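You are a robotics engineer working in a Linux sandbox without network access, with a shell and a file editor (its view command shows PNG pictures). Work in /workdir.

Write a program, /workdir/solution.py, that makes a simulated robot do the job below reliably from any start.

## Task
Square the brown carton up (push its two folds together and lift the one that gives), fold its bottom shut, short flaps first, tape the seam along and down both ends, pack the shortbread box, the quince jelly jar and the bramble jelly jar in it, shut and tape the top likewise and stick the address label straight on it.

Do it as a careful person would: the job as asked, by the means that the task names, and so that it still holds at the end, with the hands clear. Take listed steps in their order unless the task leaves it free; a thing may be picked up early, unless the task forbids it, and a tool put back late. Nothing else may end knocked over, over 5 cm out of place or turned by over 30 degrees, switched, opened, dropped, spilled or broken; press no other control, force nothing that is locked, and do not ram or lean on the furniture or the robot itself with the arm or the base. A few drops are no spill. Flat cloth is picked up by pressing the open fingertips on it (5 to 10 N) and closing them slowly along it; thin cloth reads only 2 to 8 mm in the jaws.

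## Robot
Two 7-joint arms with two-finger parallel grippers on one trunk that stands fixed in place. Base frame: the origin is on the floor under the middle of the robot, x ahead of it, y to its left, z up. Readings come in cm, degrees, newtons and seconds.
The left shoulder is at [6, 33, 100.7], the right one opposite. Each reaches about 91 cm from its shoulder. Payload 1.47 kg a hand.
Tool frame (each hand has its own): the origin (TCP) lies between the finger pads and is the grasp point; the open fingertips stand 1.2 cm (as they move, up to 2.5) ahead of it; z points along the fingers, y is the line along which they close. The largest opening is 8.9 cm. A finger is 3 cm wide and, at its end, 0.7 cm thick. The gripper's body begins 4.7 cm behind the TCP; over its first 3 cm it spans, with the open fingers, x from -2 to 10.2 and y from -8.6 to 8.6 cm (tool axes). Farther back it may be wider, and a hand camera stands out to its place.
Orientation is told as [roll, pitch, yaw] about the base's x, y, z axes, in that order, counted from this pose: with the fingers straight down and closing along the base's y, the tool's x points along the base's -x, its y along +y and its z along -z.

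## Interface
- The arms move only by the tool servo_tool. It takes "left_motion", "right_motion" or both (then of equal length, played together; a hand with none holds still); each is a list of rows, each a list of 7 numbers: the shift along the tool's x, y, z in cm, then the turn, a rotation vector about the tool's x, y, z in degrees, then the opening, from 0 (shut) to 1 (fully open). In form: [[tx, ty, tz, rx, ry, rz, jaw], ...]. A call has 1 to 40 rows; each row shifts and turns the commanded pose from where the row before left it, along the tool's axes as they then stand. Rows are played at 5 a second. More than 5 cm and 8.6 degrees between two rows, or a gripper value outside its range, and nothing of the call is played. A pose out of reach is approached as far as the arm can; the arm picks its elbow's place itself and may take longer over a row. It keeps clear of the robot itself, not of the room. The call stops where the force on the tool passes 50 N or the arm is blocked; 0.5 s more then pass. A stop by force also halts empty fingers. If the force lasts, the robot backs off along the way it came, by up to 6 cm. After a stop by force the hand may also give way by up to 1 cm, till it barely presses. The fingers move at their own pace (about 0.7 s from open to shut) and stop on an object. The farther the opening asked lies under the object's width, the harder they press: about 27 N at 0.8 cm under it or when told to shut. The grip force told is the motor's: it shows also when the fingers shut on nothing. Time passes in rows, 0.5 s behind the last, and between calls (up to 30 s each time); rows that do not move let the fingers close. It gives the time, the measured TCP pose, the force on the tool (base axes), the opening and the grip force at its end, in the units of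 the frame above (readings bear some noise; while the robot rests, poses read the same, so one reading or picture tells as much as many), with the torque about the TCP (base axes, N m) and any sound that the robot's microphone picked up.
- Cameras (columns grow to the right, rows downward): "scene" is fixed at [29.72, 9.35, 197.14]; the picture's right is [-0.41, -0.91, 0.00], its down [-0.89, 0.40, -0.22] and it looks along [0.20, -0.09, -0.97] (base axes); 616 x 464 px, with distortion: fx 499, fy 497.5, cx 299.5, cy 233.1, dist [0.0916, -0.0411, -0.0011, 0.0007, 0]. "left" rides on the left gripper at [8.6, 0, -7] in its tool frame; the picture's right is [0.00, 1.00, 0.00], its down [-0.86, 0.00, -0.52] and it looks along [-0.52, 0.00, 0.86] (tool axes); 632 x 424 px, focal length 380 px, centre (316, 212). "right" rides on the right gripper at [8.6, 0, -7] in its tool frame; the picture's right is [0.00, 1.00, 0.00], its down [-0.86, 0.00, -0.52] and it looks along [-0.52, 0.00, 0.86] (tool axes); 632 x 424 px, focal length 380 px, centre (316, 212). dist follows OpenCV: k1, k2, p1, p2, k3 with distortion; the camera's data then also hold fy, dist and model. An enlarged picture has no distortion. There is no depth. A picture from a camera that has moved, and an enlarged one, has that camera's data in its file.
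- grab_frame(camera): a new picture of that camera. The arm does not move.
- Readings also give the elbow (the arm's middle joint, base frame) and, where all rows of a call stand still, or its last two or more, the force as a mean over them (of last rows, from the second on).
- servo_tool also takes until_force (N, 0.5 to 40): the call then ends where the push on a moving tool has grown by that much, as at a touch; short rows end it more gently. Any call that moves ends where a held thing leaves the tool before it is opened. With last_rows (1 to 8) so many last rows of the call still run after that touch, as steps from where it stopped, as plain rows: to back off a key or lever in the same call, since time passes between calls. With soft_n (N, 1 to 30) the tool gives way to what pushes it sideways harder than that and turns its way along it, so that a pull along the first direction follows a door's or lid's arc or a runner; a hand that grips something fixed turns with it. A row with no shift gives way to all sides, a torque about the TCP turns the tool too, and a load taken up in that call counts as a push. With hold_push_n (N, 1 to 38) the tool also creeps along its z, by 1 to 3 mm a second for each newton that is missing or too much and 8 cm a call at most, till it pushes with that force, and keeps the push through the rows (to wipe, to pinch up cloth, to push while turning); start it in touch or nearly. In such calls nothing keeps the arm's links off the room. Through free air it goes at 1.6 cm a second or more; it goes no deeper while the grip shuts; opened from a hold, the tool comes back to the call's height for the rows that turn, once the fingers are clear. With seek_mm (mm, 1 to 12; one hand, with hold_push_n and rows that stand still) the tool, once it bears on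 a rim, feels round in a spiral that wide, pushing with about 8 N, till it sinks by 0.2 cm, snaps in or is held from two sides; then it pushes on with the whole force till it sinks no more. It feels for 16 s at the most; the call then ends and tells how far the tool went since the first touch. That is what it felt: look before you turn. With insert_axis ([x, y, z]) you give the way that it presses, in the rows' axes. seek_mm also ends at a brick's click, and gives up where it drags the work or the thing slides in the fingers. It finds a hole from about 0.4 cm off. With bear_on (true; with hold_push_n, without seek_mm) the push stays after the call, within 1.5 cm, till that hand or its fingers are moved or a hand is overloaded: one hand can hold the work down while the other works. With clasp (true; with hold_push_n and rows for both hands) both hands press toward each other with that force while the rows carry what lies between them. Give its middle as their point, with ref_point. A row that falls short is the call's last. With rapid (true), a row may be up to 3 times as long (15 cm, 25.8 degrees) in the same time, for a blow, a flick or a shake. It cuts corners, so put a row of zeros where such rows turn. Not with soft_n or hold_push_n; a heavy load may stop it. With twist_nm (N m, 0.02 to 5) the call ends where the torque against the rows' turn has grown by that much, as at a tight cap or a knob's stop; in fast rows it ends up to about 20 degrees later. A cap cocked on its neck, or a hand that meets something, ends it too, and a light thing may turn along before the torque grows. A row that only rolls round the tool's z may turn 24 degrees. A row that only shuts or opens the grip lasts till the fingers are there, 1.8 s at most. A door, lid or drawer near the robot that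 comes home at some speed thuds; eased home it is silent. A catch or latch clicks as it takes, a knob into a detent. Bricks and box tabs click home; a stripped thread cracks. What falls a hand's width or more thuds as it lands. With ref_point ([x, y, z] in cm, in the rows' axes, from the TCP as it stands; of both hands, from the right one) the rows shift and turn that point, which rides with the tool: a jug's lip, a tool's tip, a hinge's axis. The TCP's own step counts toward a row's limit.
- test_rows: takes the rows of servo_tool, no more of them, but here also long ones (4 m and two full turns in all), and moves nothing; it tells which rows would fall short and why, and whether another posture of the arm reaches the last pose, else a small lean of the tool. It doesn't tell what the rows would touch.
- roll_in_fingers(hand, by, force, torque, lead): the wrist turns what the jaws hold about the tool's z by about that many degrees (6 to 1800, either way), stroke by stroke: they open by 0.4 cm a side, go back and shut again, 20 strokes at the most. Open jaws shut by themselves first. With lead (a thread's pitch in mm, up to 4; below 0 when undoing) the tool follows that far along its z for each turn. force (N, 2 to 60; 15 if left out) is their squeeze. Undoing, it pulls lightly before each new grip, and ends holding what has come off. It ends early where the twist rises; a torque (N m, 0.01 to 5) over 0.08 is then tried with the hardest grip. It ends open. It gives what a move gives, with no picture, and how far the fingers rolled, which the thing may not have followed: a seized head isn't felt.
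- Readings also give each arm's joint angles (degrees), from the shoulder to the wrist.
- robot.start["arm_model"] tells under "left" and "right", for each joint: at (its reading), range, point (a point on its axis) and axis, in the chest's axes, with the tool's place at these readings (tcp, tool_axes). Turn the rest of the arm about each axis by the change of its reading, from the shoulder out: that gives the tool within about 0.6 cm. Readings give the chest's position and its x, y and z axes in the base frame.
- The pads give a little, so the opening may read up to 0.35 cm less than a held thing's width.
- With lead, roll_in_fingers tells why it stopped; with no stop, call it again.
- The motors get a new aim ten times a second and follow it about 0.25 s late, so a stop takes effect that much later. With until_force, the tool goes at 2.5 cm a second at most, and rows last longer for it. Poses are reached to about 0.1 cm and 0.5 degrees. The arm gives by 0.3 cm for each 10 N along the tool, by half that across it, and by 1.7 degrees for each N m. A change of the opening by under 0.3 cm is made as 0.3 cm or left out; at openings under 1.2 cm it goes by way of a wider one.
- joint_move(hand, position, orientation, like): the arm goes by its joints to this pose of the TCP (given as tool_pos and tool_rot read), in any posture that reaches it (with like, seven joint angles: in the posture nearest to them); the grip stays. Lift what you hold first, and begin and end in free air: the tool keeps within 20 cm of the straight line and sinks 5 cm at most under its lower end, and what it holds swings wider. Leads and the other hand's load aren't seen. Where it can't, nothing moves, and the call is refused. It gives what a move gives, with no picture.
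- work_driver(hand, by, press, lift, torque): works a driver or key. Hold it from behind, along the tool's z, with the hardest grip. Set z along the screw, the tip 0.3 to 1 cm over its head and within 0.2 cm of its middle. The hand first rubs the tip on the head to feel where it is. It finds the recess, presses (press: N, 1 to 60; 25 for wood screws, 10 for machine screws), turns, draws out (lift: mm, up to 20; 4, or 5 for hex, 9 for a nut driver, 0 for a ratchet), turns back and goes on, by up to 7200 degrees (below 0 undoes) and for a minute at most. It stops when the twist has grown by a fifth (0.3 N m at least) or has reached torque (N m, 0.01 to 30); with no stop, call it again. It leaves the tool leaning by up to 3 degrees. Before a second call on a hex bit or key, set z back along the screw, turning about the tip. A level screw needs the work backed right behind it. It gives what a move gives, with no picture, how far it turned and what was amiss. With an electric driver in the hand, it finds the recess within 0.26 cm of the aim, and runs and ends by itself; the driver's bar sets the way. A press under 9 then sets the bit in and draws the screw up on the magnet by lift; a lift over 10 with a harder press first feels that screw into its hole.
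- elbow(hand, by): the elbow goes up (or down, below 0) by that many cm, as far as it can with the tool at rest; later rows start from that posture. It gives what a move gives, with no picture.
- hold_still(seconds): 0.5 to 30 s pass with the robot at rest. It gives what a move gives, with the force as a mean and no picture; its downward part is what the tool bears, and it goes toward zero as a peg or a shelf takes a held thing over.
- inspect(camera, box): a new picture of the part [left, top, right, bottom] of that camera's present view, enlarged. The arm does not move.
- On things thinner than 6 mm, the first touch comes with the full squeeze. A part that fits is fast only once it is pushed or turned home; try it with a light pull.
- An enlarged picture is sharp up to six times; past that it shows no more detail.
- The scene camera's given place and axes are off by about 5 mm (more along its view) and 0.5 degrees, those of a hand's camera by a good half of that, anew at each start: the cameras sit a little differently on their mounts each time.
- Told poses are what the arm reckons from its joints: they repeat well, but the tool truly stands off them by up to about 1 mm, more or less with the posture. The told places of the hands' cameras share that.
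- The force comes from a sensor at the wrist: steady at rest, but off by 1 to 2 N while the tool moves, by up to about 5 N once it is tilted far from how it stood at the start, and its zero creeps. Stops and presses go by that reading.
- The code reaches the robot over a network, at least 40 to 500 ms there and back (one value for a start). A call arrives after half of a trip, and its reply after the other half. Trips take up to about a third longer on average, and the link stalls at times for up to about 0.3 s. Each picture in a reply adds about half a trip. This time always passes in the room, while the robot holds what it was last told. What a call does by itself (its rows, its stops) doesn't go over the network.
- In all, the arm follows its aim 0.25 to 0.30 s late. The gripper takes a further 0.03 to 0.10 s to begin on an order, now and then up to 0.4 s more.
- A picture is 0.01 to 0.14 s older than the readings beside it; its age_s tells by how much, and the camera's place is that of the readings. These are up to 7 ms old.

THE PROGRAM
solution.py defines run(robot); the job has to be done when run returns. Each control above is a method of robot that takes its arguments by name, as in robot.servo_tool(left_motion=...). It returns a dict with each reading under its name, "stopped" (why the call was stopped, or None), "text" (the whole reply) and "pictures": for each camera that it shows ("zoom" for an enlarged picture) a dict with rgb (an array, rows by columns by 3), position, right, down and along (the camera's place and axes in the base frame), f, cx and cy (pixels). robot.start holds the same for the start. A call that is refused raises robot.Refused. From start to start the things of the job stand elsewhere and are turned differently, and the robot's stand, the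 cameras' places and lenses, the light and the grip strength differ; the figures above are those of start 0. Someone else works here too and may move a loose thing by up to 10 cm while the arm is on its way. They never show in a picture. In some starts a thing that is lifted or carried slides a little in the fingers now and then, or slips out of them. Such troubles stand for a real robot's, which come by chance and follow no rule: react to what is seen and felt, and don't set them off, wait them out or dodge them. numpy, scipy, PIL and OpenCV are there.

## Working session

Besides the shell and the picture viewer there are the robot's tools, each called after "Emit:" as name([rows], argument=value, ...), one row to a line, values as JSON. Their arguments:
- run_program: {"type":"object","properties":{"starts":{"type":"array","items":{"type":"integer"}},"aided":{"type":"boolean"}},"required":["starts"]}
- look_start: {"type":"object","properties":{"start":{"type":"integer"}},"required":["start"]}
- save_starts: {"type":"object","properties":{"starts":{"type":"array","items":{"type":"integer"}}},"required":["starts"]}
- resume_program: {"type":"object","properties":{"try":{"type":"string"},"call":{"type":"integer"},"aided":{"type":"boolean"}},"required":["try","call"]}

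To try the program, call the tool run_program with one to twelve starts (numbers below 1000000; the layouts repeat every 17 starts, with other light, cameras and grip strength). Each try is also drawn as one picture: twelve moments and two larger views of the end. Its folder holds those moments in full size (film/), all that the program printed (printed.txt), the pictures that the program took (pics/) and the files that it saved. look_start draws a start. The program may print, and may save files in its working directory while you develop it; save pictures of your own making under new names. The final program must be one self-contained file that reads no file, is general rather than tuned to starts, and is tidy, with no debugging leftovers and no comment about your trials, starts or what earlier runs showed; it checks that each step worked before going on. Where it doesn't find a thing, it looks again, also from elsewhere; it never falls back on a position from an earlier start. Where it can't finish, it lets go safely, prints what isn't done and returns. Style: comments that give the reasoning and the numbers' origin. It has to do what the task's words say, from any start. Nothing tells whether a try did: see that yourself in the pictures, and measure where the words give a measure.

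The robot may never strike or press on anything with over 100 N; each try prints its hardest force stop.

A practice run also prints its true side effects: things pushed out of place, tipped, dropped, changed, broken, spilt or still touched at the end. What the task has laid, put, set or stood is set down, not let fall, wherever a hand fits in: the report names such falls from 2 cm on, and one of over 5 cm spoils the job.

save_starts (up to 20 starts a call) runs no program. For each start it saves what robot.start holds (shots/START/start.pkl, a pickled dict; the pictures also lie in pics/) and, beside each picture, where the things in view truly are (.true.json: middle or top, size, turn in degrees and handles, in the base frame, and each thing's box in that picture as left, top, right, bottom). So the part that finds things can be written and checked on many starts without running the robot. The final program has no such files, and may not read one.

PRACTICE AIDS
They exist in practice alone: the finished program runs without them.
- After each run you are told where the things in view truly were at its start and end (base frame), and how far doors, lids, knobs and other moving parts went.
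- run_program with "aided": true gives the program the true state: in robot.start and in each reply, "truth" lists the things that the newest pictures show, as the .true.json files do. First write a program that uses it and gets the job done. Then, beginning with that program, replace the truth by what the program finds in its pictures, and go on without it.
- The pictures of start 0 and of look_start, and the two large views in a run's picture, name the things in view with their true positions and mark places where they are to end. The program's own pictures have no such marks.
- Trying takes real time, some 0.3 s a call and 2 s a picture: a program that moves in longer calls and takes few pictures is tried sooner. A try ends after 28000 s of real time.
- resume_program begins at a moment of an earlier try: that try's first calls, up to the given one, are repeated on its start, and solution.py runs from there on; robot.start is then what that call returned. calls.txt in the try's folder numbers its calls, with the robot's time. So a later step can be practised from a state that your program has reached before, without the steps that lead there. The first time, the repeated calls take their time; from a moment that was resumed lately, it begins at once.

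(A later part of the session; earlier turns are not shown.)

```bash
cd /workdir; ls; wc -l src/*.py; cat src/p0_head.py
```

```text
__pycache__
dev
pics
runs
shots
solution.py
src
start0
tmp
   81 src/dbg.py
   79 src/p0_head.py
  285 src/p1_see.py
  174 src/p2_move.py
  869 src/p3_job.py
    8 src/x1.py
 1496 total
"""Makes up the flat carton, packs it, tapes it and labels it.

Lengths are in cm, angles in degrees and forces in newtons, in the base frame.
The file has four parts: geometry, seeing, moving, and the steps of the job.
"""
import math
import re
from collections import namedtuple

import cv2
import numpy as np
from scipy.spatial.transform import Rotation

# ---------------------------------------------------------------- geometry

X, Y, UP = np.eye(3)
HANDS = ("left", "right")
SHOULDER = {"left": np.array([6, 33, 100.7]), "right": np.array([6, -33, 100.7])}
FINGERS_DOWN = np.diag([-1.0, 1.0, -1.0])  # the tool's axes at roll, pitch and yaw 0

# The carton, measured on it. Its creases lie in the board's inner face.
LENGTH, WIDTH, BOARD, FLAP = 21.0, 12.0, 0.35, 6.1
LONG_WALL, SHORT_WALL = 9.1, 8.4  # the short flaps are creased one board lower at each end
OPEN_END = LONG_WALL / 2 + FLAP  # from the walls' middle to the rim of open flaps
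SHUT_END = LONG_WALL / 2 + BOARD  # and to the outside of shut ones
SIDE = WIDTH / 2 + BOARD
END = LENGTH / 2 + BOARD


class Failed(Exception):
    """A step did not work and cannot be made good."""


def vec(*values):
    return np.array(values, float)


def unit(v):
    return np.asarray(v, float) / np.linalg.norm(v)


def sind(angle):
    return math.sin(math.radians(angle))


def cosd(angle):
    return math.cos(math.radians(angle))


def wrap(angle, period=360):
    return (angle + period / 2) % period - period / 2


def heading(yaw):
    return vec(cosd(yaw), sind(yaw), 0)


def bearing(v):
    return math.degrees(math.atan2(v[1], v[0]))


def flat_distance(a, b):
    return math.hypot(a[0] - b[0], a[1] - b[1])


def turn(axis, angle):
    return cv2.Rodrigues(unit(axis) * math.radians(angle))[0]


def rpy(roll, pitch, yaw):
    return Rotation.from_euler("xyz", [roll, pitch, yaw], degrees=True).as_matrix() @ FINGERS_DOWN


def frame(z, x):
    """Axes with the given z, and x as near to the given one as can be."""
    z = unit(z)
    x = unit(x - z * np.dot(x, z))
    return np.column_stack([x, np.cross(z, x), z])
```

```bash
cd /workdir; cat src/p2_move.py
```

```text
# ---------------------------------------------------------------- moving

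Pose = namedtuple("Pose", "at axes jaw", defaults=(None,))  # of the TCP; jaw None: as it is
STROKE = 8.88  # the jaws' full opening
HALF_FINGER = 1.5
CAMERA_AT = vec(8.6, 0, -7)  # in the tool's frame, with the picture's right, down and depth
CAMERA_AXES = np.array([[0, 1, 0], [-0.856, 0, -0.517], [-0.517, 0, 0.856]])
READY = {"left": vec(45, 30, 100), "right": vec(45, -25, 100)}
READY_JOINTS = [0, 0, 0, 105, 0, 75, 0]  # elbow up and every joint far from its ends


class Setback(Exception):
    """A move went otherwise than meant; the step may be tried afresh."""


class Dropped(Setback):
    """The held thing has left the fingers."""


def tips_at(point, axes, jaw):
    """The pose that has the middle between the fingertips at point.

    The fingers swing on links of 5.5 cm, so they reach farther the more they close.
    """
    ahead = math.sqrt(5.5 ** 2 - (jaw * STROKE / 2 - 0.9) ** 2) - 2.98
    return Pose(point - axes[:, 2] * ahead, axes, jaw)


def camera_at(eye, target, up=X):
    """The pose, with open fingers, from which the hand's camera looks from eye at target."""
    along = unit(target - eye)
    right = unit(np.cross(along, up))
    axes = np.column_stack([right, np.cross(along, right), along]) @ CAMERA_AXES
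    axes = Rotation.from_matrix(axes).as_matrix()
    return Pose(eye - axes @ CAMERA_AT, axes, 1)


def shifted(pose, shift, jaw=None):
    return Pose(pose.at + shift, pose.axes, pose.jaw if jaw is None else jaw)


class Arms:
    """Moves the hands through poses in the base frame and keeps track of where they are told to be.

    That is not where they are: the arms give like springs, and a push is made by aiming
    into the thing.
    """

    def __init__(self, robot):
        self.robot = robot
        self.last = robot.start
        self.aim = {hand: Pose(None, None, 1) for hand in HANDS}
        self.carrying = None  # the hand that holds a thing
        self.heard = []
        self.settle()

    def measured(self, hand):
        return Pose(vec(*self.last[hand + "_tool_pos"]), rpy(*self.last[hand + "_tool_rot"]), self.aim[hand].jaw)

    def force(self, hand):
        return vec(*self.last[hand + "_ft_force"])

    def width(self, hand):
        return self.last[hand + "_grip_width"]

    def settle(self, hands=HANDS):
        """Takes the measured pose for the aim, as the robot does after a stop."""
        for hand in hands:
            self.aim[hand] = self.measured(hand)

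    def note(self, reply):
        self.last = reply
        self.heard += re.findall(r"rip|snap|thud", " ".join(re.findall(r"heard: (.*)", reply["text"])))

    def interpolate(self, paths, step, swing):
        """One pose a row for each hand; the hands pass their n-th waypoints together."""
        trails = {hand: [self.aim[hand]] for hand in paths}
        for k in range(max(map(len, paths.values()))):
            legs = {}
            for hand, path in paths.items():
                here, there = trails[hand][-1], path[min(k, len(path) - 1)]
                legs[hand] = (here, there.at - here.at, Rotation.from_matrix(here.axes.T @ there.axes).as_rotvec(),
                              here.jaw if there.jaw is None else there.jaw)
            count = max(1, *(math.ceil(max(np.linalg.norm(shift) / step, np.degrees(np.linalg.norm(spin)) / swing))
                             for _, shift, spin, _ in legs.values()))
            for hand, (here, shift, spin, jaw) in legs.items():
                trails[hand] += [Pose(here.at + shift * s, here.axes @ cv2.Rodrigues(spin * s)[0], jaw)
                                 for s in np.arange(1, count + 1) / count]
        return {hand: trail[1:] for hand, trail in trails.items()}

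    def rows(self, hand, trail):
        rows = []
        for here, there in zip([self.aim[hand]] + trail, trail):
            spin = Rotation.from_matrix(here.axes.T @ there.axes).as_rotvec(degrees=True)
            rows.append([float(v) for v in (*here.axes.T @ (there.at - here.at), *spin, min(1, max(0, there.jaw)))])
        return rows

    def move(self, step=4.0, swing=8.0, touch=None, **paths):
        """Plays lists of poses (left=, right=), at most step cm and swing degrees a row.

        With touch, it ends where the push has grown by that much, and returns whether it did.
        """
        trails = self.interpolate(paths, step, swing)
        while any(trails.values()):
            motions = {hand + "_motion": self.rows(hand, trail[:40]) for hand, trail in trails.items()}
            self.note(self.robot.servo_tool(**motions, **({"until_force": touch} if touch else {})))
            text, stop, before = self.last["text"], self.last["stopped"], dict(self.aim)
            if not stop:
                self.aim.update({hand: trail[:40][-1] for hand, trail in trails.items()})
                trails = {hand: trail[40:] for hand, trail in trails.items()}
            else:
                row = re.search(r"stopped in row (\d+)(?: \((\w+) hand)?", text)
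                done = min(int(row[1]) if row else 1, *map(len, trails.values()))
                self.aim.update({hand: trail[done - 1] for hand, trail in trails.items()})
                self.settle()
                if "as was asked" in text:
                    return True
                if "left the tool" not in text:
                    raise Setback(f"the arm was stopped: {stop}")
                if row[2] == self.carrying:
                    self.carrying = None
                    raise Dropped(f"the {row[2]} hand lost what it held")
                # Card that only passed between the fingers counts as held too. Go on, and
                # give a resting hand back the push that the stop took from it.
                rest = {hand: trails[hand][done - 1:] if hand in trails else [before[hand]] for hand in HANDS}
                trails = self.interpolate(rest, step * 1.05, swing * 1.05)
            short = [float(v) for v in re.findall(r"short by ([\d.]+) cm", text)]
            if "leant on" in text or max(short, default=0) > 1.5:
                raise Setback("the arm met something or fell short")
        return False

    def go(self, hand, *poses, **options):
        return self.move(**{hand: poses}, **options)

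    def shift(self, hand, shift, **options):
        return self.go(hand, shifted(self.aim[hand], shift), **options)

    def approach(self, **options):
        """A move through what should be free air. 10 N is twice the sensor's error on the move."""
        if self.move(touch=10, **options):
            raise Setback("something was in the way")

    def grip(self, hand, jaw):
        self.go(hand, *[self.aim[hand]._replace(jaw=jaw)] * 2)

    def press(self, hand, normal, force, zero, stiffness=15, limit=2.5):
        """Creeps against a face until it pushes back with that force; at most limit cm."""
        gone = 0
        for _ in range(14):
            missing = force - (self.force(hand) - zero) @ normal
            if abs(missing) < max(1, 0.12 * force):
                break
            creep = float(np.clip(missing / stiffness, -0.5, 0.5))
            gone += creep
            if gone > limit:
                raise Setback("what was to be pressed gave way")
            self.shift(hand, -normal * creep)
        return gone

    def by_joints(self, hand, pose, like):
        angles = Rotation.from_matrix(pose.axes @ FINGERS_DOWN).as_euler("xyz", degrees=True)
        try:
            self.note(self.robot.joint_move(hand=hand, position=pose.at.tolist(), orientation=angles.tolist(),
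                                            like=[float(q) for q in like]))
        except self.robot.Refused as refusal:
            raise Setback(f"the {hand} arm finds no way: {refusal}") from None
        self.settle(HANDS if self.last["stopped"] else [hand])
        if self.last["stopped"]:
            raise Setback(f"the arm was stopped: {self.last['stopped']}")

    def ready(self, hand):
        self.by_joints(hand, Pose(READY[hand], rpy(0, 0, 180)), READY_JOINTS)
```

```bash
cd /workdir; sed -n 1,450p src/p3_job.py
```

```text
# ---------------------------------------------------------------- the job

TABLE_HEIGHT = 74.0  # a standard bench; the first touch makes it exact
WORK_X = 61.5  # the carton is well on the table here, and both arms reach all its sides
CROSSWISE = -90  # the carton's yaw when its length runs from left to right
GOOD_MATCH = 0.72  # a true fit gives over 0.85, one on another thing under 0.6

# width is where the fingers grip, radius covers the footprint, lean is how far the hand leans
# on it, and slot is its place in the carton: along, across, and the hand's yaw to the carton.
Good = namedtuple("Good", "name shape width height radius lean slot")
GOODS = (Good("shortbread box", SHORTBREAD, 5.0, 4.5, 6.0, 0, (3.3, 0.0, 180)),
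         Good("quince jelly jar", QUINCE, 4.5, 6.0, 2.6, 8, (-3.3, 2.95, 180)),
         Good("bramble jelly jar", BRAMBLE, 4.5, 6.0, 2.6, 8, (-3.3, -2.95, 0)))
UPRIGHT_REACH = 69.5  # from the shoulder, with the fingers straight down and the elbow still bent
WRIST = 24.7  # from the TCP back to the wrist's middle

# The gun is held from above near the front of its handle, close to its centre of weight;
# held otherwise it swivels in the fingers. The roller's axle is given in the tool's frame.
GUN_GRIP = vec(2.8, 0, 3.1)
ROLLER = vec(-20.5, -3.17, 0.2)
ROLLER_RADIUS = 1.2
TAPE_DOWN = 4.2  # how far the tape goes down the ends: nearly half the wall


def carton_axes(yaw):
    """Along the carton, to the robot's right, and across it, away from the robot."""
    return heading(yaw), heading(yaw + 90)


def clasp(middle, yaw, gap, pitch, toe):
    """Both hands with their fingertips gap outside the short walls, toed in toward middle.

    Two spread fingertips a side hold the carton against turning between them.
    """
    along, across = carton_axes(yaw)
    poses = {}
    for hand, out, lift, inward in zip(HANDS, (-along, along), np.broadcast_to(pitch, 2), np.broadcast_to(toe, 2)):
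        forward = across * sind(lift) - UP * cosd(lift)
        axes = frame(forward * cosd(inward) - out * sind(inward), out)
        poses[hand] = tips_at(middle + out * (END + gap) + axes[:, 0] * HALF_FINGER, axes, 0.4)
    return poses


def together(stations):
    return {hand: [poses[hand] for poses in stations] for hand in HANDS}


class Job:
    def __init__(self, robot):
        self.robot = robot
        self.arms = Arms(robot)
        self.table = TABLE_HEIGHT
        self.mounts = {hand: np.zeros(6) for hand in HANDS}
        self.views = []  # the newest pictures of the carton, while it has not been touched since
        self.carton = self.gun = self.label = None
        self.goods = {}
        self.free = None

    # ------------------------------------------------------------ looking

    def picture(self, hand):
        return View(self.robot.grab_frame(camera=hand)["pictures"][hand], self.mounts[hand])

    def look(self, **poses):
        self.arms.move(**{hand: [pose] for hand, pose in poses.items()})
        self.arms.settle(poses)
        return [self.picture(hand) for hand in poses]

    def stand_aside(self, hand):
        side = 1 if hand == "left" else -1
        y = side * max(side * self.carton.at[1] + 36, 30)
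        self.arms.go(hand, Pose(vec(42, y, self.table + 36), rpy(0, 20, 180), 1))

    def overview(self, y):
        """High over the table's front edge: the picture takes in a strip 80 cm wide."""
        return camera_at(vec(48, y, self.table + 50), vec(60, y, self.table))

    def search(self, shape, name, hand, views=(), **limits):
        """Finds a thing anywhere on the table, with further overviews if the given ones fail."""
        side = 1 if hand == "left" else -1
        for y in (None, 30, 55, 8, 42):
            if y is not None:
                views = self.look(**{hand: self.overview(side * y)})
            if views:
                found = find(views, shape, self.table, vec(WORK_X, views[0].eye[1]), **limits)
                if found.match > GOOD_MATCH:
                    return found
        raise Failed(f"the {name} is not to be seen")

    def carton_view(self, hand):
        """From the front and the side, so that the upright corners stand against the table."""
        x, y = min(self.carton.at[0], 66), self.carton.at[1]
        side = 1 if hand == "left" else -1
        return camera_at(vec(x - 17, y + 17 * side, self.table + 46), vec(x - 3, y + 2 * side, self.table + 6))

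    def see_carton(self, *shapes):
        """Finds the carton in whichever of these stances fits best, and returns that one's number."""
        for again in (False, True):
            if again or not self.views:
                self.views = self.look(**{hand: self.carton_view(hand) for hand in HANDS})
            fits = [find(self.views, shape, self.table, self.carton.at, CROSSWISE, 30, 80) for shape in shapes]
            best = int(np.argmax([found.match for found in fits]))
            moved = flat_distance(fits[best].at, self.carton.at)
            if fits[best].match > GOOD_MATCH / 2:
                self.carton = fits[best]
            if fits[best].match > GOOD_MATCH and (again or moved < 12):
                return best
        raise Failed("the carton does not stand as it should")

    def survey(self):
        for hand in sorted(HANDS, key=lambda h: flat_distance(self.arms.aim[h].at, READY[h]), reverse=True):
            self.arms.ready(hand)
        views = self.look(left=self.overview(28), right=self.overview(-30))
        self.free = sum(view.plan(view.masks["table"], self.table) for view in views) > 0.5
        self.carton = self.search(FLAT, "flat carton", "left", views, yaw=CROSSWISE, yaw_range=80)
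        for good in GOODS:
            self.goods[good] = self.search(good.shape, good.name, "left", views[:1])
        self.gun = self.search(GUN, "tape gun", "right", views[1:])
        self.label = self.search(LABEL, "label", "right", views[1:])

    def feel_table(self):
        """Touches the table's top on the clear spot nearest to the middle of the work."""
        room = cv2.distanceTransform(self.free.astype(np.uint8), cv2.DIST_L2, 5) * PLAN_STEP
        far = np.hypot(PLAN_X[:, None] - 58, PLAN_Y[None] - self.gun.at[1] - 6)
        i, j = np.unravel_index(np.argmin(far + 1000 * (room < 3)), far.shape)
        hand = "left" if PLAN_Y[j] > 0 else "right"
        down = tips_at(vec(PLAN_X[i], PLAN_Y[j], self.table), rpy(0, 0, 180), 0)
        self.arms.go(hand, shifted(down, UP * 16), shifted(down, UP * 4))
        if not self.arms.go(hand, shifted(down, -UP * 2), step=0.3, touch=3):
            raise Setback("the table is not where it was seen")
        felt = self.arms.measured(hand).at[2] - down.at[2]
        self.arms.shift(hand, UP * 18)
        self.table += felt

    # ------------------------------------------------------------ trying and checking

    def achieve(self, done, action, tries=3):
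        """Repeats an action until a look shows that it has worked."""
        trouble = "it did not come out right"
        for _ in range(tries):
            if done():
                return
            try:
                self.views = []
                action()
            except Setback as setback:
                trouble = str(setback)
                self.withdraw()
        if not done():
            raise Failed(trouble)

    def attempt(self, action, *arguments, tries=3):
        """Repeats an action that checks itself."""
        for _ in range(tries):
            try:
                return action(*arguments)
            except Setback as setback:
                trouble = str(setback)
                self.views = []
                self.withdraw()
        raise Failed(trouble)

    def withdraw(self):
        """Takes the empty hands back along their fingers, up, and to their starting posture."""
        arms = self.arms
        for hand in HANDS:
            if hand == arms.carrying:
                continue
            try:
                here = arms.measured(hand)
                if here.at[2] < self.table + 26:
                    back = shifted(here, UP * 1.5 - here.axes[:, 2] * 4)
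                    arms.go(hand, back, shifted(back, UP * max(0, self.table + 28 - back.at[2])), step=2)
                arms.ready(hand)
            except Setback:
                continue  # the other hand may still come clear, and the next look tells the rest

    # ------------------------------------------------------------ making room

    def work_y(self, beside_gun):
        """So far left of the gun's handle, but no farther right than the left arm reaches."""
        return max(self.gun.at[1] + beside_gun, -5)

    def in_the_way(self, x, y, radius):
        """Whether the flat carton, or the left hand at the carton's end, will pass over this spot.

        The hand and its camera stand out 28 cm from the carton's middle when it clasps.
        """
        hand = (x - radius < WORK_X + 5) & (y - radius < self.work_y(31) + 28)
        card = (x - radius < WORK_X + 12) & (y - radius < self.work_y(32.5) + 13)
        return hand | card

    def extra_lean(self, good, at):
        """Leaning the hand brings the wrist nearer to the shoulder, for things beyond upright reach."""
        beyond = flat_distance(at, SHOULDER["left"]) - UPRIGHT_REACH
        return max(0, math.degrees(math.asin(np.clip(beyond / WRIST, -1, 0.7))) - good.lean)

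    def needs_parking(self, good):
        found = self.goods[good]
        ends = [0] if good.shape.period == 0 else [-3.5, 3.5]  # the box counts as two discs
        discs = [found.at + heading(found.yaw) * end for end in ends]
        return self.extra_lean(good, found.at) > 1 or any(self.in_the_way(x, y, 2.8) for x, y, _ in discs)

    def parking_spot(self, good):
        """The nearest clear spot out of the way, and the height at which the good can get there."""
        x, y = np.meshgrid(PLAN_X, PLAN_Y, indexing="ij")
        start = self.goods[good].at
        room = cv2.distanceTransform(self.free.astype(np.uint8), cv2.DIST_L2, 5) * PLAN_STEP
        reach = np.hypot(x - SHOULDER["left"][0], y - SHOULDER["left"][1])
        usable = (room > good.radius + 2) & (reach < UPRIGHT_REACH - 1) & ~self.in_the_way(x, y, good.radius + 0.7)
        length = np.maximum(np.hypot(x - start[0], y - start[1]), 0.1)
        crossed = np.zeros_like(usable)
        for other, found in self.goods.items():
            if other is not good:
                dx, dy = found.at[:2] - start[:2]
                usable &= np.hypot(x - found.at[0], y - found.at[1]) > good.radius + other.radius + 3
                share = np.clip(((x - start[0]) * dx + (y - start[1]) * dy) / length ** 2, 0, 1)
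                crossed |= (np.hypot((x - start[0]) * share - dx, (y - start[1]) * share - dy)
                            < good.radius + other.radius + 1.5)
        if not usable.any():
            raise Failed(f"there is no room to put the {good.name} aside")
        best = np.unravel_index(np.argmin(np.where(usable, length + 10 * crossed, np.inf)), x.shape)
        return vec(x[best], y[best], self.table), 8 if crossed[best] else 2

    def mark_free(self, good):
        at = self.goods[good].at
        self.free |= (np.hypot(PLAN_X[:, None] - at[0], PLAN_Y[None] - at[1]) < good.radius + 3) & (
            PLAN_X[:, None] > PLAN_X[self.free.sum(1) > 40][0])

    def make_room(self):
        for good in sorted(GOODS, key=lambda g: -self.goods[g].at[1]):
            self.achieve(lambda: not self.needs_parking(good), lambda: self.park(good))

    def park(self, good):
        axes, height = self.pick(good)
        self.mark_free(good)
        spot, lift = self.parking_spot(good)
        start = Pose(self.arms.aim["left"].at, axes)
        end = Pose(spot + UP * height, axes)
        self.arms.go("left", shifted(start, UP * lift), shifted(end, UP * lift), step=2)
        self.set_down(good, end)
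        self.goods[good] = self.goods[good]._replace(at=spot)
        self.hover(good)

    # ------------------------------------------------------------ handling the goods

    def grasp_pose(self, good):
        """The left hand's pose on the good, and its axes once the good hangs square in the jaws."""
        found = self.goods[good]
        outward = bearing(found.at - SHOULDER["left"])
        if good.shape.period:
            yaw = outward + wrap(found.yaw - outward, 180)
        else:
            def clear(yaw):  # the open fingers stand 3.5 to 4.7 cm from the jar's axis
                fingers = [found.at + heading(yaw + 90) * side for side in (-4.1, 4.1)]
                return min(flat_distance(f, o.at) for f in fingers for g, o in self.goods.items() if g is not good)
            yaw = max((outward + d for d in (0, 25, -25, 50, -50, 75)), key=lambda yaw: min(clear(yaw), 4.5))
        extra = self.extra_lean(good, found.at)
        axes = turn(np.cross(heading(outward), UP), extra) @ rpy(0, good.lean, 180 + yaw)
        at = vec(*found.at[:2], self.table + good.height + 0.6)  # high, to keep the hand above the flaps
        return Pose(at, axes, (good.width + 2.6) / STROKE), rpy(0, good.lean + extra * cosd(yaw - outward), 180 + yaw)

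    def hover(self, good):
        """Brings the left hand over the good and finds it from there, until it stays where it was seen."""
        for _ in range(4):
            grasp, _ = self.grasp_pose(good)
            above = shifted(grasp, -grasp.axes[:, 2] * 9, 1)
            if flat_distance(self.arms.aim["left"].at, above.at) > 5:
                self.arms.go("left", above._replace(at=vec(*above.at[:2], self.table + 26)))
            before = self.goods[good]
            found = find(self.look(left=above), good.shape, self.table, before.at, radius=14)
            if found.match < GOOD_MATCH:
                self.arms.shift("left", UP * 12)
                found = self.search(good.shape, good.name, "left")
            self.goods[good] = found
            if flat_distance(found.at, before.at) < 2 and abs(wrap(found.yaw - before.yaw, 180)) < 30:
                return
        raise Setback(f"the {good.name} does not stay in its place")

    def pick(self, good):
        """Grips the good. Returns the hand's axes with the good upright, and the TCP's height on it."""
        self.hover(good)
        grasp, axes = self.grasp_pose(good)
        self.arms.go("left", shifted(grasp, -grasp.axes[:, 2] * 7))
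        self.arms.approach(left=[grasp], step=1)
        self.arms.grip("left", (good.width - 1.2) / STROKE)
        if abs(self.arms.width("left") - good.width) > 0.7:
            self.arms.grip("left", 1)
            raise Setback(f"the fingers missed the {good.name}")
        self.arms.carrying = "left"
        return axes, grasp.at[2] - self.table

    def set_down(self, good, pose, rise=9):
        """Lowers the good until it stands, lets go and lifts the hand."""
        self.arms.go("left", shifted(pose, -UP * 0.8), step=0.3, touch=3)
        self.arms.carrying = None
        self.arms.grip("left", (good.width + 1) / STROKE)
        self.arms.shift("left", UP * rise, step=2)

    def slot(self, good):
        along, across = carton_axes(self.carton.yaw)
        return self.carton.at + along * good.slot[0] + across * good.slot[1] + UP * 2 * BOARD

    def is_packed(self, good):
        views = self.look(left=camera_at(self.carton.at + vec(-5, 2, 42), self.carton.at - X * 1))
        found = find(views, good.shape, self.table + 2 * BOARD, self.slot(good), radius=8)
        along, across = carton_axes(self.carton.yaw)
        offset = found.at - self.carton.at
        return found.match > GOOD_MATCH / 2 and abs(offset @ along) < LENGTH / 2 and abs(offset @ across) < WIDTH / 2

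    def pack(self, good):
        """Lowers the good into its slot.

        The hand is nearly as wide as the carton is long, so the slots lie near the middle. Its
        camera stays outside the nearest long flap, and its lean keeps its body inside that flap.
        """
        arms = self.arms
        self.see_carton(standing(SHUT_END))
        self.views = []
        self.stand_aside("right")
        if self.extra_lean(good, self.goods[good].at) > 1:
            self.park(good)
        axes, height = self.pick(good)
        start = Pose(arms.aim["left"].at, axes)
        first, last = bearing(axes[:, 0]) + 180, self.carton.yaw + 90 + good.slot[2]
        end = Pose(self.slot(good) + UP * height, rpy(0, good.lean, last))
        clear = UP * (SHUT_END + OPEN_END + 2)  # over the standing flaps
        inward = (self.carton.at - self.slot(good)) * vec(0.5, 0.5, 0)
        between = Pose((start.at + end.at) / 2 + clear, rpy(0, good.lean, (first + last) / 2))
        arms.go("left", shifted(start, UP * 3), shifted(start, clear), between, shifted(end, clear + inward),
                step=3, swing=7)
        for nudge in (0, 0.4, -0.4):
            target = shifted(end, unit(inward) * nudge)
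            arms.go("left", shifted(target, UP * 11 + inward), shifted(target, UP * 8), shifted(target, UP * 1.2),
                    step=1, touch=5)
            if arms.aim["left"].at[2] < target.at[2] + 2:
                self.set_down(good, target, rise=18)
                del self.goods[good]
                return
            arms.shift("left", UP * 4, step=2)
        arms.go("left", shifted(end, clear + inward), between, shifted(start, clear), shifted(start, UP * 2), step=3)
        self.set_down(good, start)
        raise Setback(f"the {good.name} does not go into its place")

    # ------------------------------------------------------------ squaring the carton

    def flat_is_placed(self):
        self.see_carton(FLAT)
        goal = vec(WORK_X, self.work_y(32.5))
        return flat_distance(self.carton.at, goal) < 1.5 and abs(self.carton.yaw - CROSSWISE) < 4

    def place_flat(self):
        """Slides the flat carton, under two fingertips, to where both hands reach its folds."""
        arms, yaw = self.arms, self.carton.yaw
        start = self.carton.at + heading(yaw) * WIDTH / 2
        end = vec(WORK_X, self.work_y(32.5) - WIDTH / 2, self.table)
        hand = min(HANDS, key=lambda h: flat_distance(SHOULDER[h], (start + end) / 2))
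        spin = CROSSWISE - yaw
        self.stand_aside("right" if hand == "left" else "left")
        on_top = tips_at(start + UP * 2 * BOARD, turn(UP, -spin / 2) @ rpy(0, 15, 180), 1)
        arms.go(hand, shifted(on_top, UP * 16), shifted(on_top, UP * 9))
        if not arms.go(hand, shifted(on_top, -UP * 0.5), step=0.5, touch=5) or arms.aim[hand].at[2] > on_top.at[2] + 1.5:
            raise Setback("the fingers did not come down on the flat carton")
        pressed = shifted(arms.aim[hand], -UP * 0.35)  # about 10 N
        arms.go(hand, *[Pose(start + (end - start) * s + turn(UP, spin * s) @ (pressed.at - start),
                             turn(UP, spin * s) @ pressed.axes) for s in np.linspace(0, 1, 5)], step=2, swing=5)
        arms.shift(hand, UP * 14)

    def calibrate(self):
        """Sees the flat carton from three sides with each camera, and corrects the cameras' mounts."""
        middle = self.carton.at + heading(self.carton.yaw) * WIDTH / 2
        views = list(self.views)
        for back, aside, height, spin in ((9, 22, 42, 75), (12, 14, 40, -25)):
            views += self.look(**{hand: camera_at(middle + vec(-back, aside * side, height), middle + vec(-1, 4 * side, 0),
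                                                  heading(-spin * side)) for hand, side in zip(HANDS, (1, -1))})
        found = fit(views, FLAT, self.table, vec(*self.carton.at[:2], self.carton.yaw), list(self.mounts.values()))
        if found.match < GOOD_MATCH:  # the carton has been moved meanwhile
            for mount in self.mounts.values():
                mount[:] = 0
            raise Setback("the pictures of the flat carton do not agree")
        self.carton = found

    def square(self):
        """Pushes the two folds together and lifts the right one, which gives.

        The left fingertips brace the left fold. The creases spring back by 45 degrees, so the
        right hand leans the carton on, past square, as far as the creases go.
        """
        arms, origin = self.arms, self.carton.at
        along, across = carton_axes(self.carton.yaw)
        give = 0.103  # cm that each arm yields sideways to one newton, at this reach
        slide = 10  # the carton is let slide to the right, which keeps the left hand off the goods

        def brace(s, tilt=6, z=0.0):
            axes = frame(along * sind(tilt) - UP * cosd(tilt), -along)
            corner = origin + along * s + UP * (z + 2 * HALF_FINGER * sind(tilt) - 0.05)
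            return tips_at(corner + axes[:, 0] * HALF_FINGER, axes, 0.5)

        def lifter(s, z, tilt=13, gap=6):
            """The right hand with the pad of its outer finger at s and z."""
            axes = frame(-along * sind(tilt) - UP * cosd(tilt), across)
            pad = origin + along * s + UP * z
            return tips_at(pad - (along * cosd(tilt) - UP * sind(tilt)) * gap / 2, axes, gap / STROKE)

        def astride(skew, slid, push, down, tilt, gap=3.5):
            """The right hand astride the lifted fold: one fingertip on each wall."""
            r = WIDTH - gap * sind(tilt) / sind(skew) * min(1, (skew - 16) / 45)
            return lifter(slid + LENGTH / 2 + r * cosd(skew) + BOARD * sind(skew) - push,
                          2 * BOARD + r * sind(skew) - down, tilt, gap)

        left_fold, right_fold, edge = -LENGTH / 2, LENGTH / 2 + WIDTH, 0.72  # edge: the upper board's height
        arms.move(left=[brace(left_fold - 1, z=z) for z in (16, 9)], right=[lifter(right_fold + 1, z) for z in (16, 9)])
        arms.approach(left=[brace(left_fold - 1, z=1.2)], right=[lifter(right_fold + 1, 1.8)], step=1)
        arms.move(left=[brace(left_fold - 1, z=0.05)], right=[lifter(right_fold + 1, edge)], step=0.6)
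        push = 26 * give  # the pad has to carry the fold by friction alone at first
        arms.move(left=[brace(left_fold + push)], right=[lifter(right_fold - push, edge)], step=0.6)
        arms.move(left=[brace(left_fold + push)], step=0.5,
                  right=[lifter(LENGTH / 2 + WIDTH * cosd(a) - push, edge + WIDTH * sind(a)) for a in (8, 16)])
        left, right = [], []
        for skew, force, slid, tilt, gap in ((25, 17, 0, 14, 6), (35, 12, 1, 18, 5.5), (45, 10, 3, 22, 5),
                                             (55, 9, 5, 26, 4.5), (65, 8, 7, 28, 4), (75, 7, 9, 30, 3.5),
                                             (85, 6, slide, 30, 3.5), (92, 6, slide, 30, 3.5)):
            lean = max(6, skew - 64)  # the brace leans away from the rising wall
            rise = 2 * HALF_FINGER * sind(lean) * cosd(skew) / sind(skew) if skew > 60 else 0
            left.append(brace(slid + left_fold + force * give + rise - 0.3 * sind(skew), lean))
            right.append(astride(skew, slid, force * give, 0, tilt, gap))
        arms.move(left=left[:5], right=right[:5], step=1.2)
        arms.move(left=left[5:], right=right[5:], step=1.2)
        # From here the right hand alone holds the carton, by pressing it onto the table.
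        arms.go("right", astride(92, slide, 0.6, 1.3, 30), step=0.6)
        arms.go("left", brace(slide - 11.8, 28), brace(slide - 14, 28, 3), brace(slide - 17, 10, 20), step=2)
        arms.go("left", Pose(vec(45, origin[1] + 24, self.table + 28), rpy(0, 0, 180)))
        for last in (107, 122, 137):
            arms.go("right", *[astride(a, slide, 0.5, np.interp(a, (92, 115, 148), (1.3, 0.7, 0.4)), min(30, 90 - a / 2))
                               for a in (last - 10, last - 5, last)], step=1)
        arms.go("right", *[astride(a, slide, 0, 0, min(30, 90 - a / 2)) for a in (128, 117, 105, 92)],
                astride(88, slide, -2, -4, 30), astride(88, slide, -4, -12, 20), step=1.5)
        self.carton = self.carton._replace(at=origin + along * slide)

    # ------------------------------------------------------------ turning and moving the carton

    def tumble(self, goal, ahead, below):
        """Clasps the short walls and turns the carton's near side up.

        ahead and below are how far it reaches from the walls' middle, away from the robot and down.
        """
        arms, yaw = self.arms, self.carton.yaw
        across = carton_axes(yaw)[1]
        offset, toe, pitch, squeeze = 1.5, 45, 65, 0.9  # the offset keeps the hands clear of the table
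```

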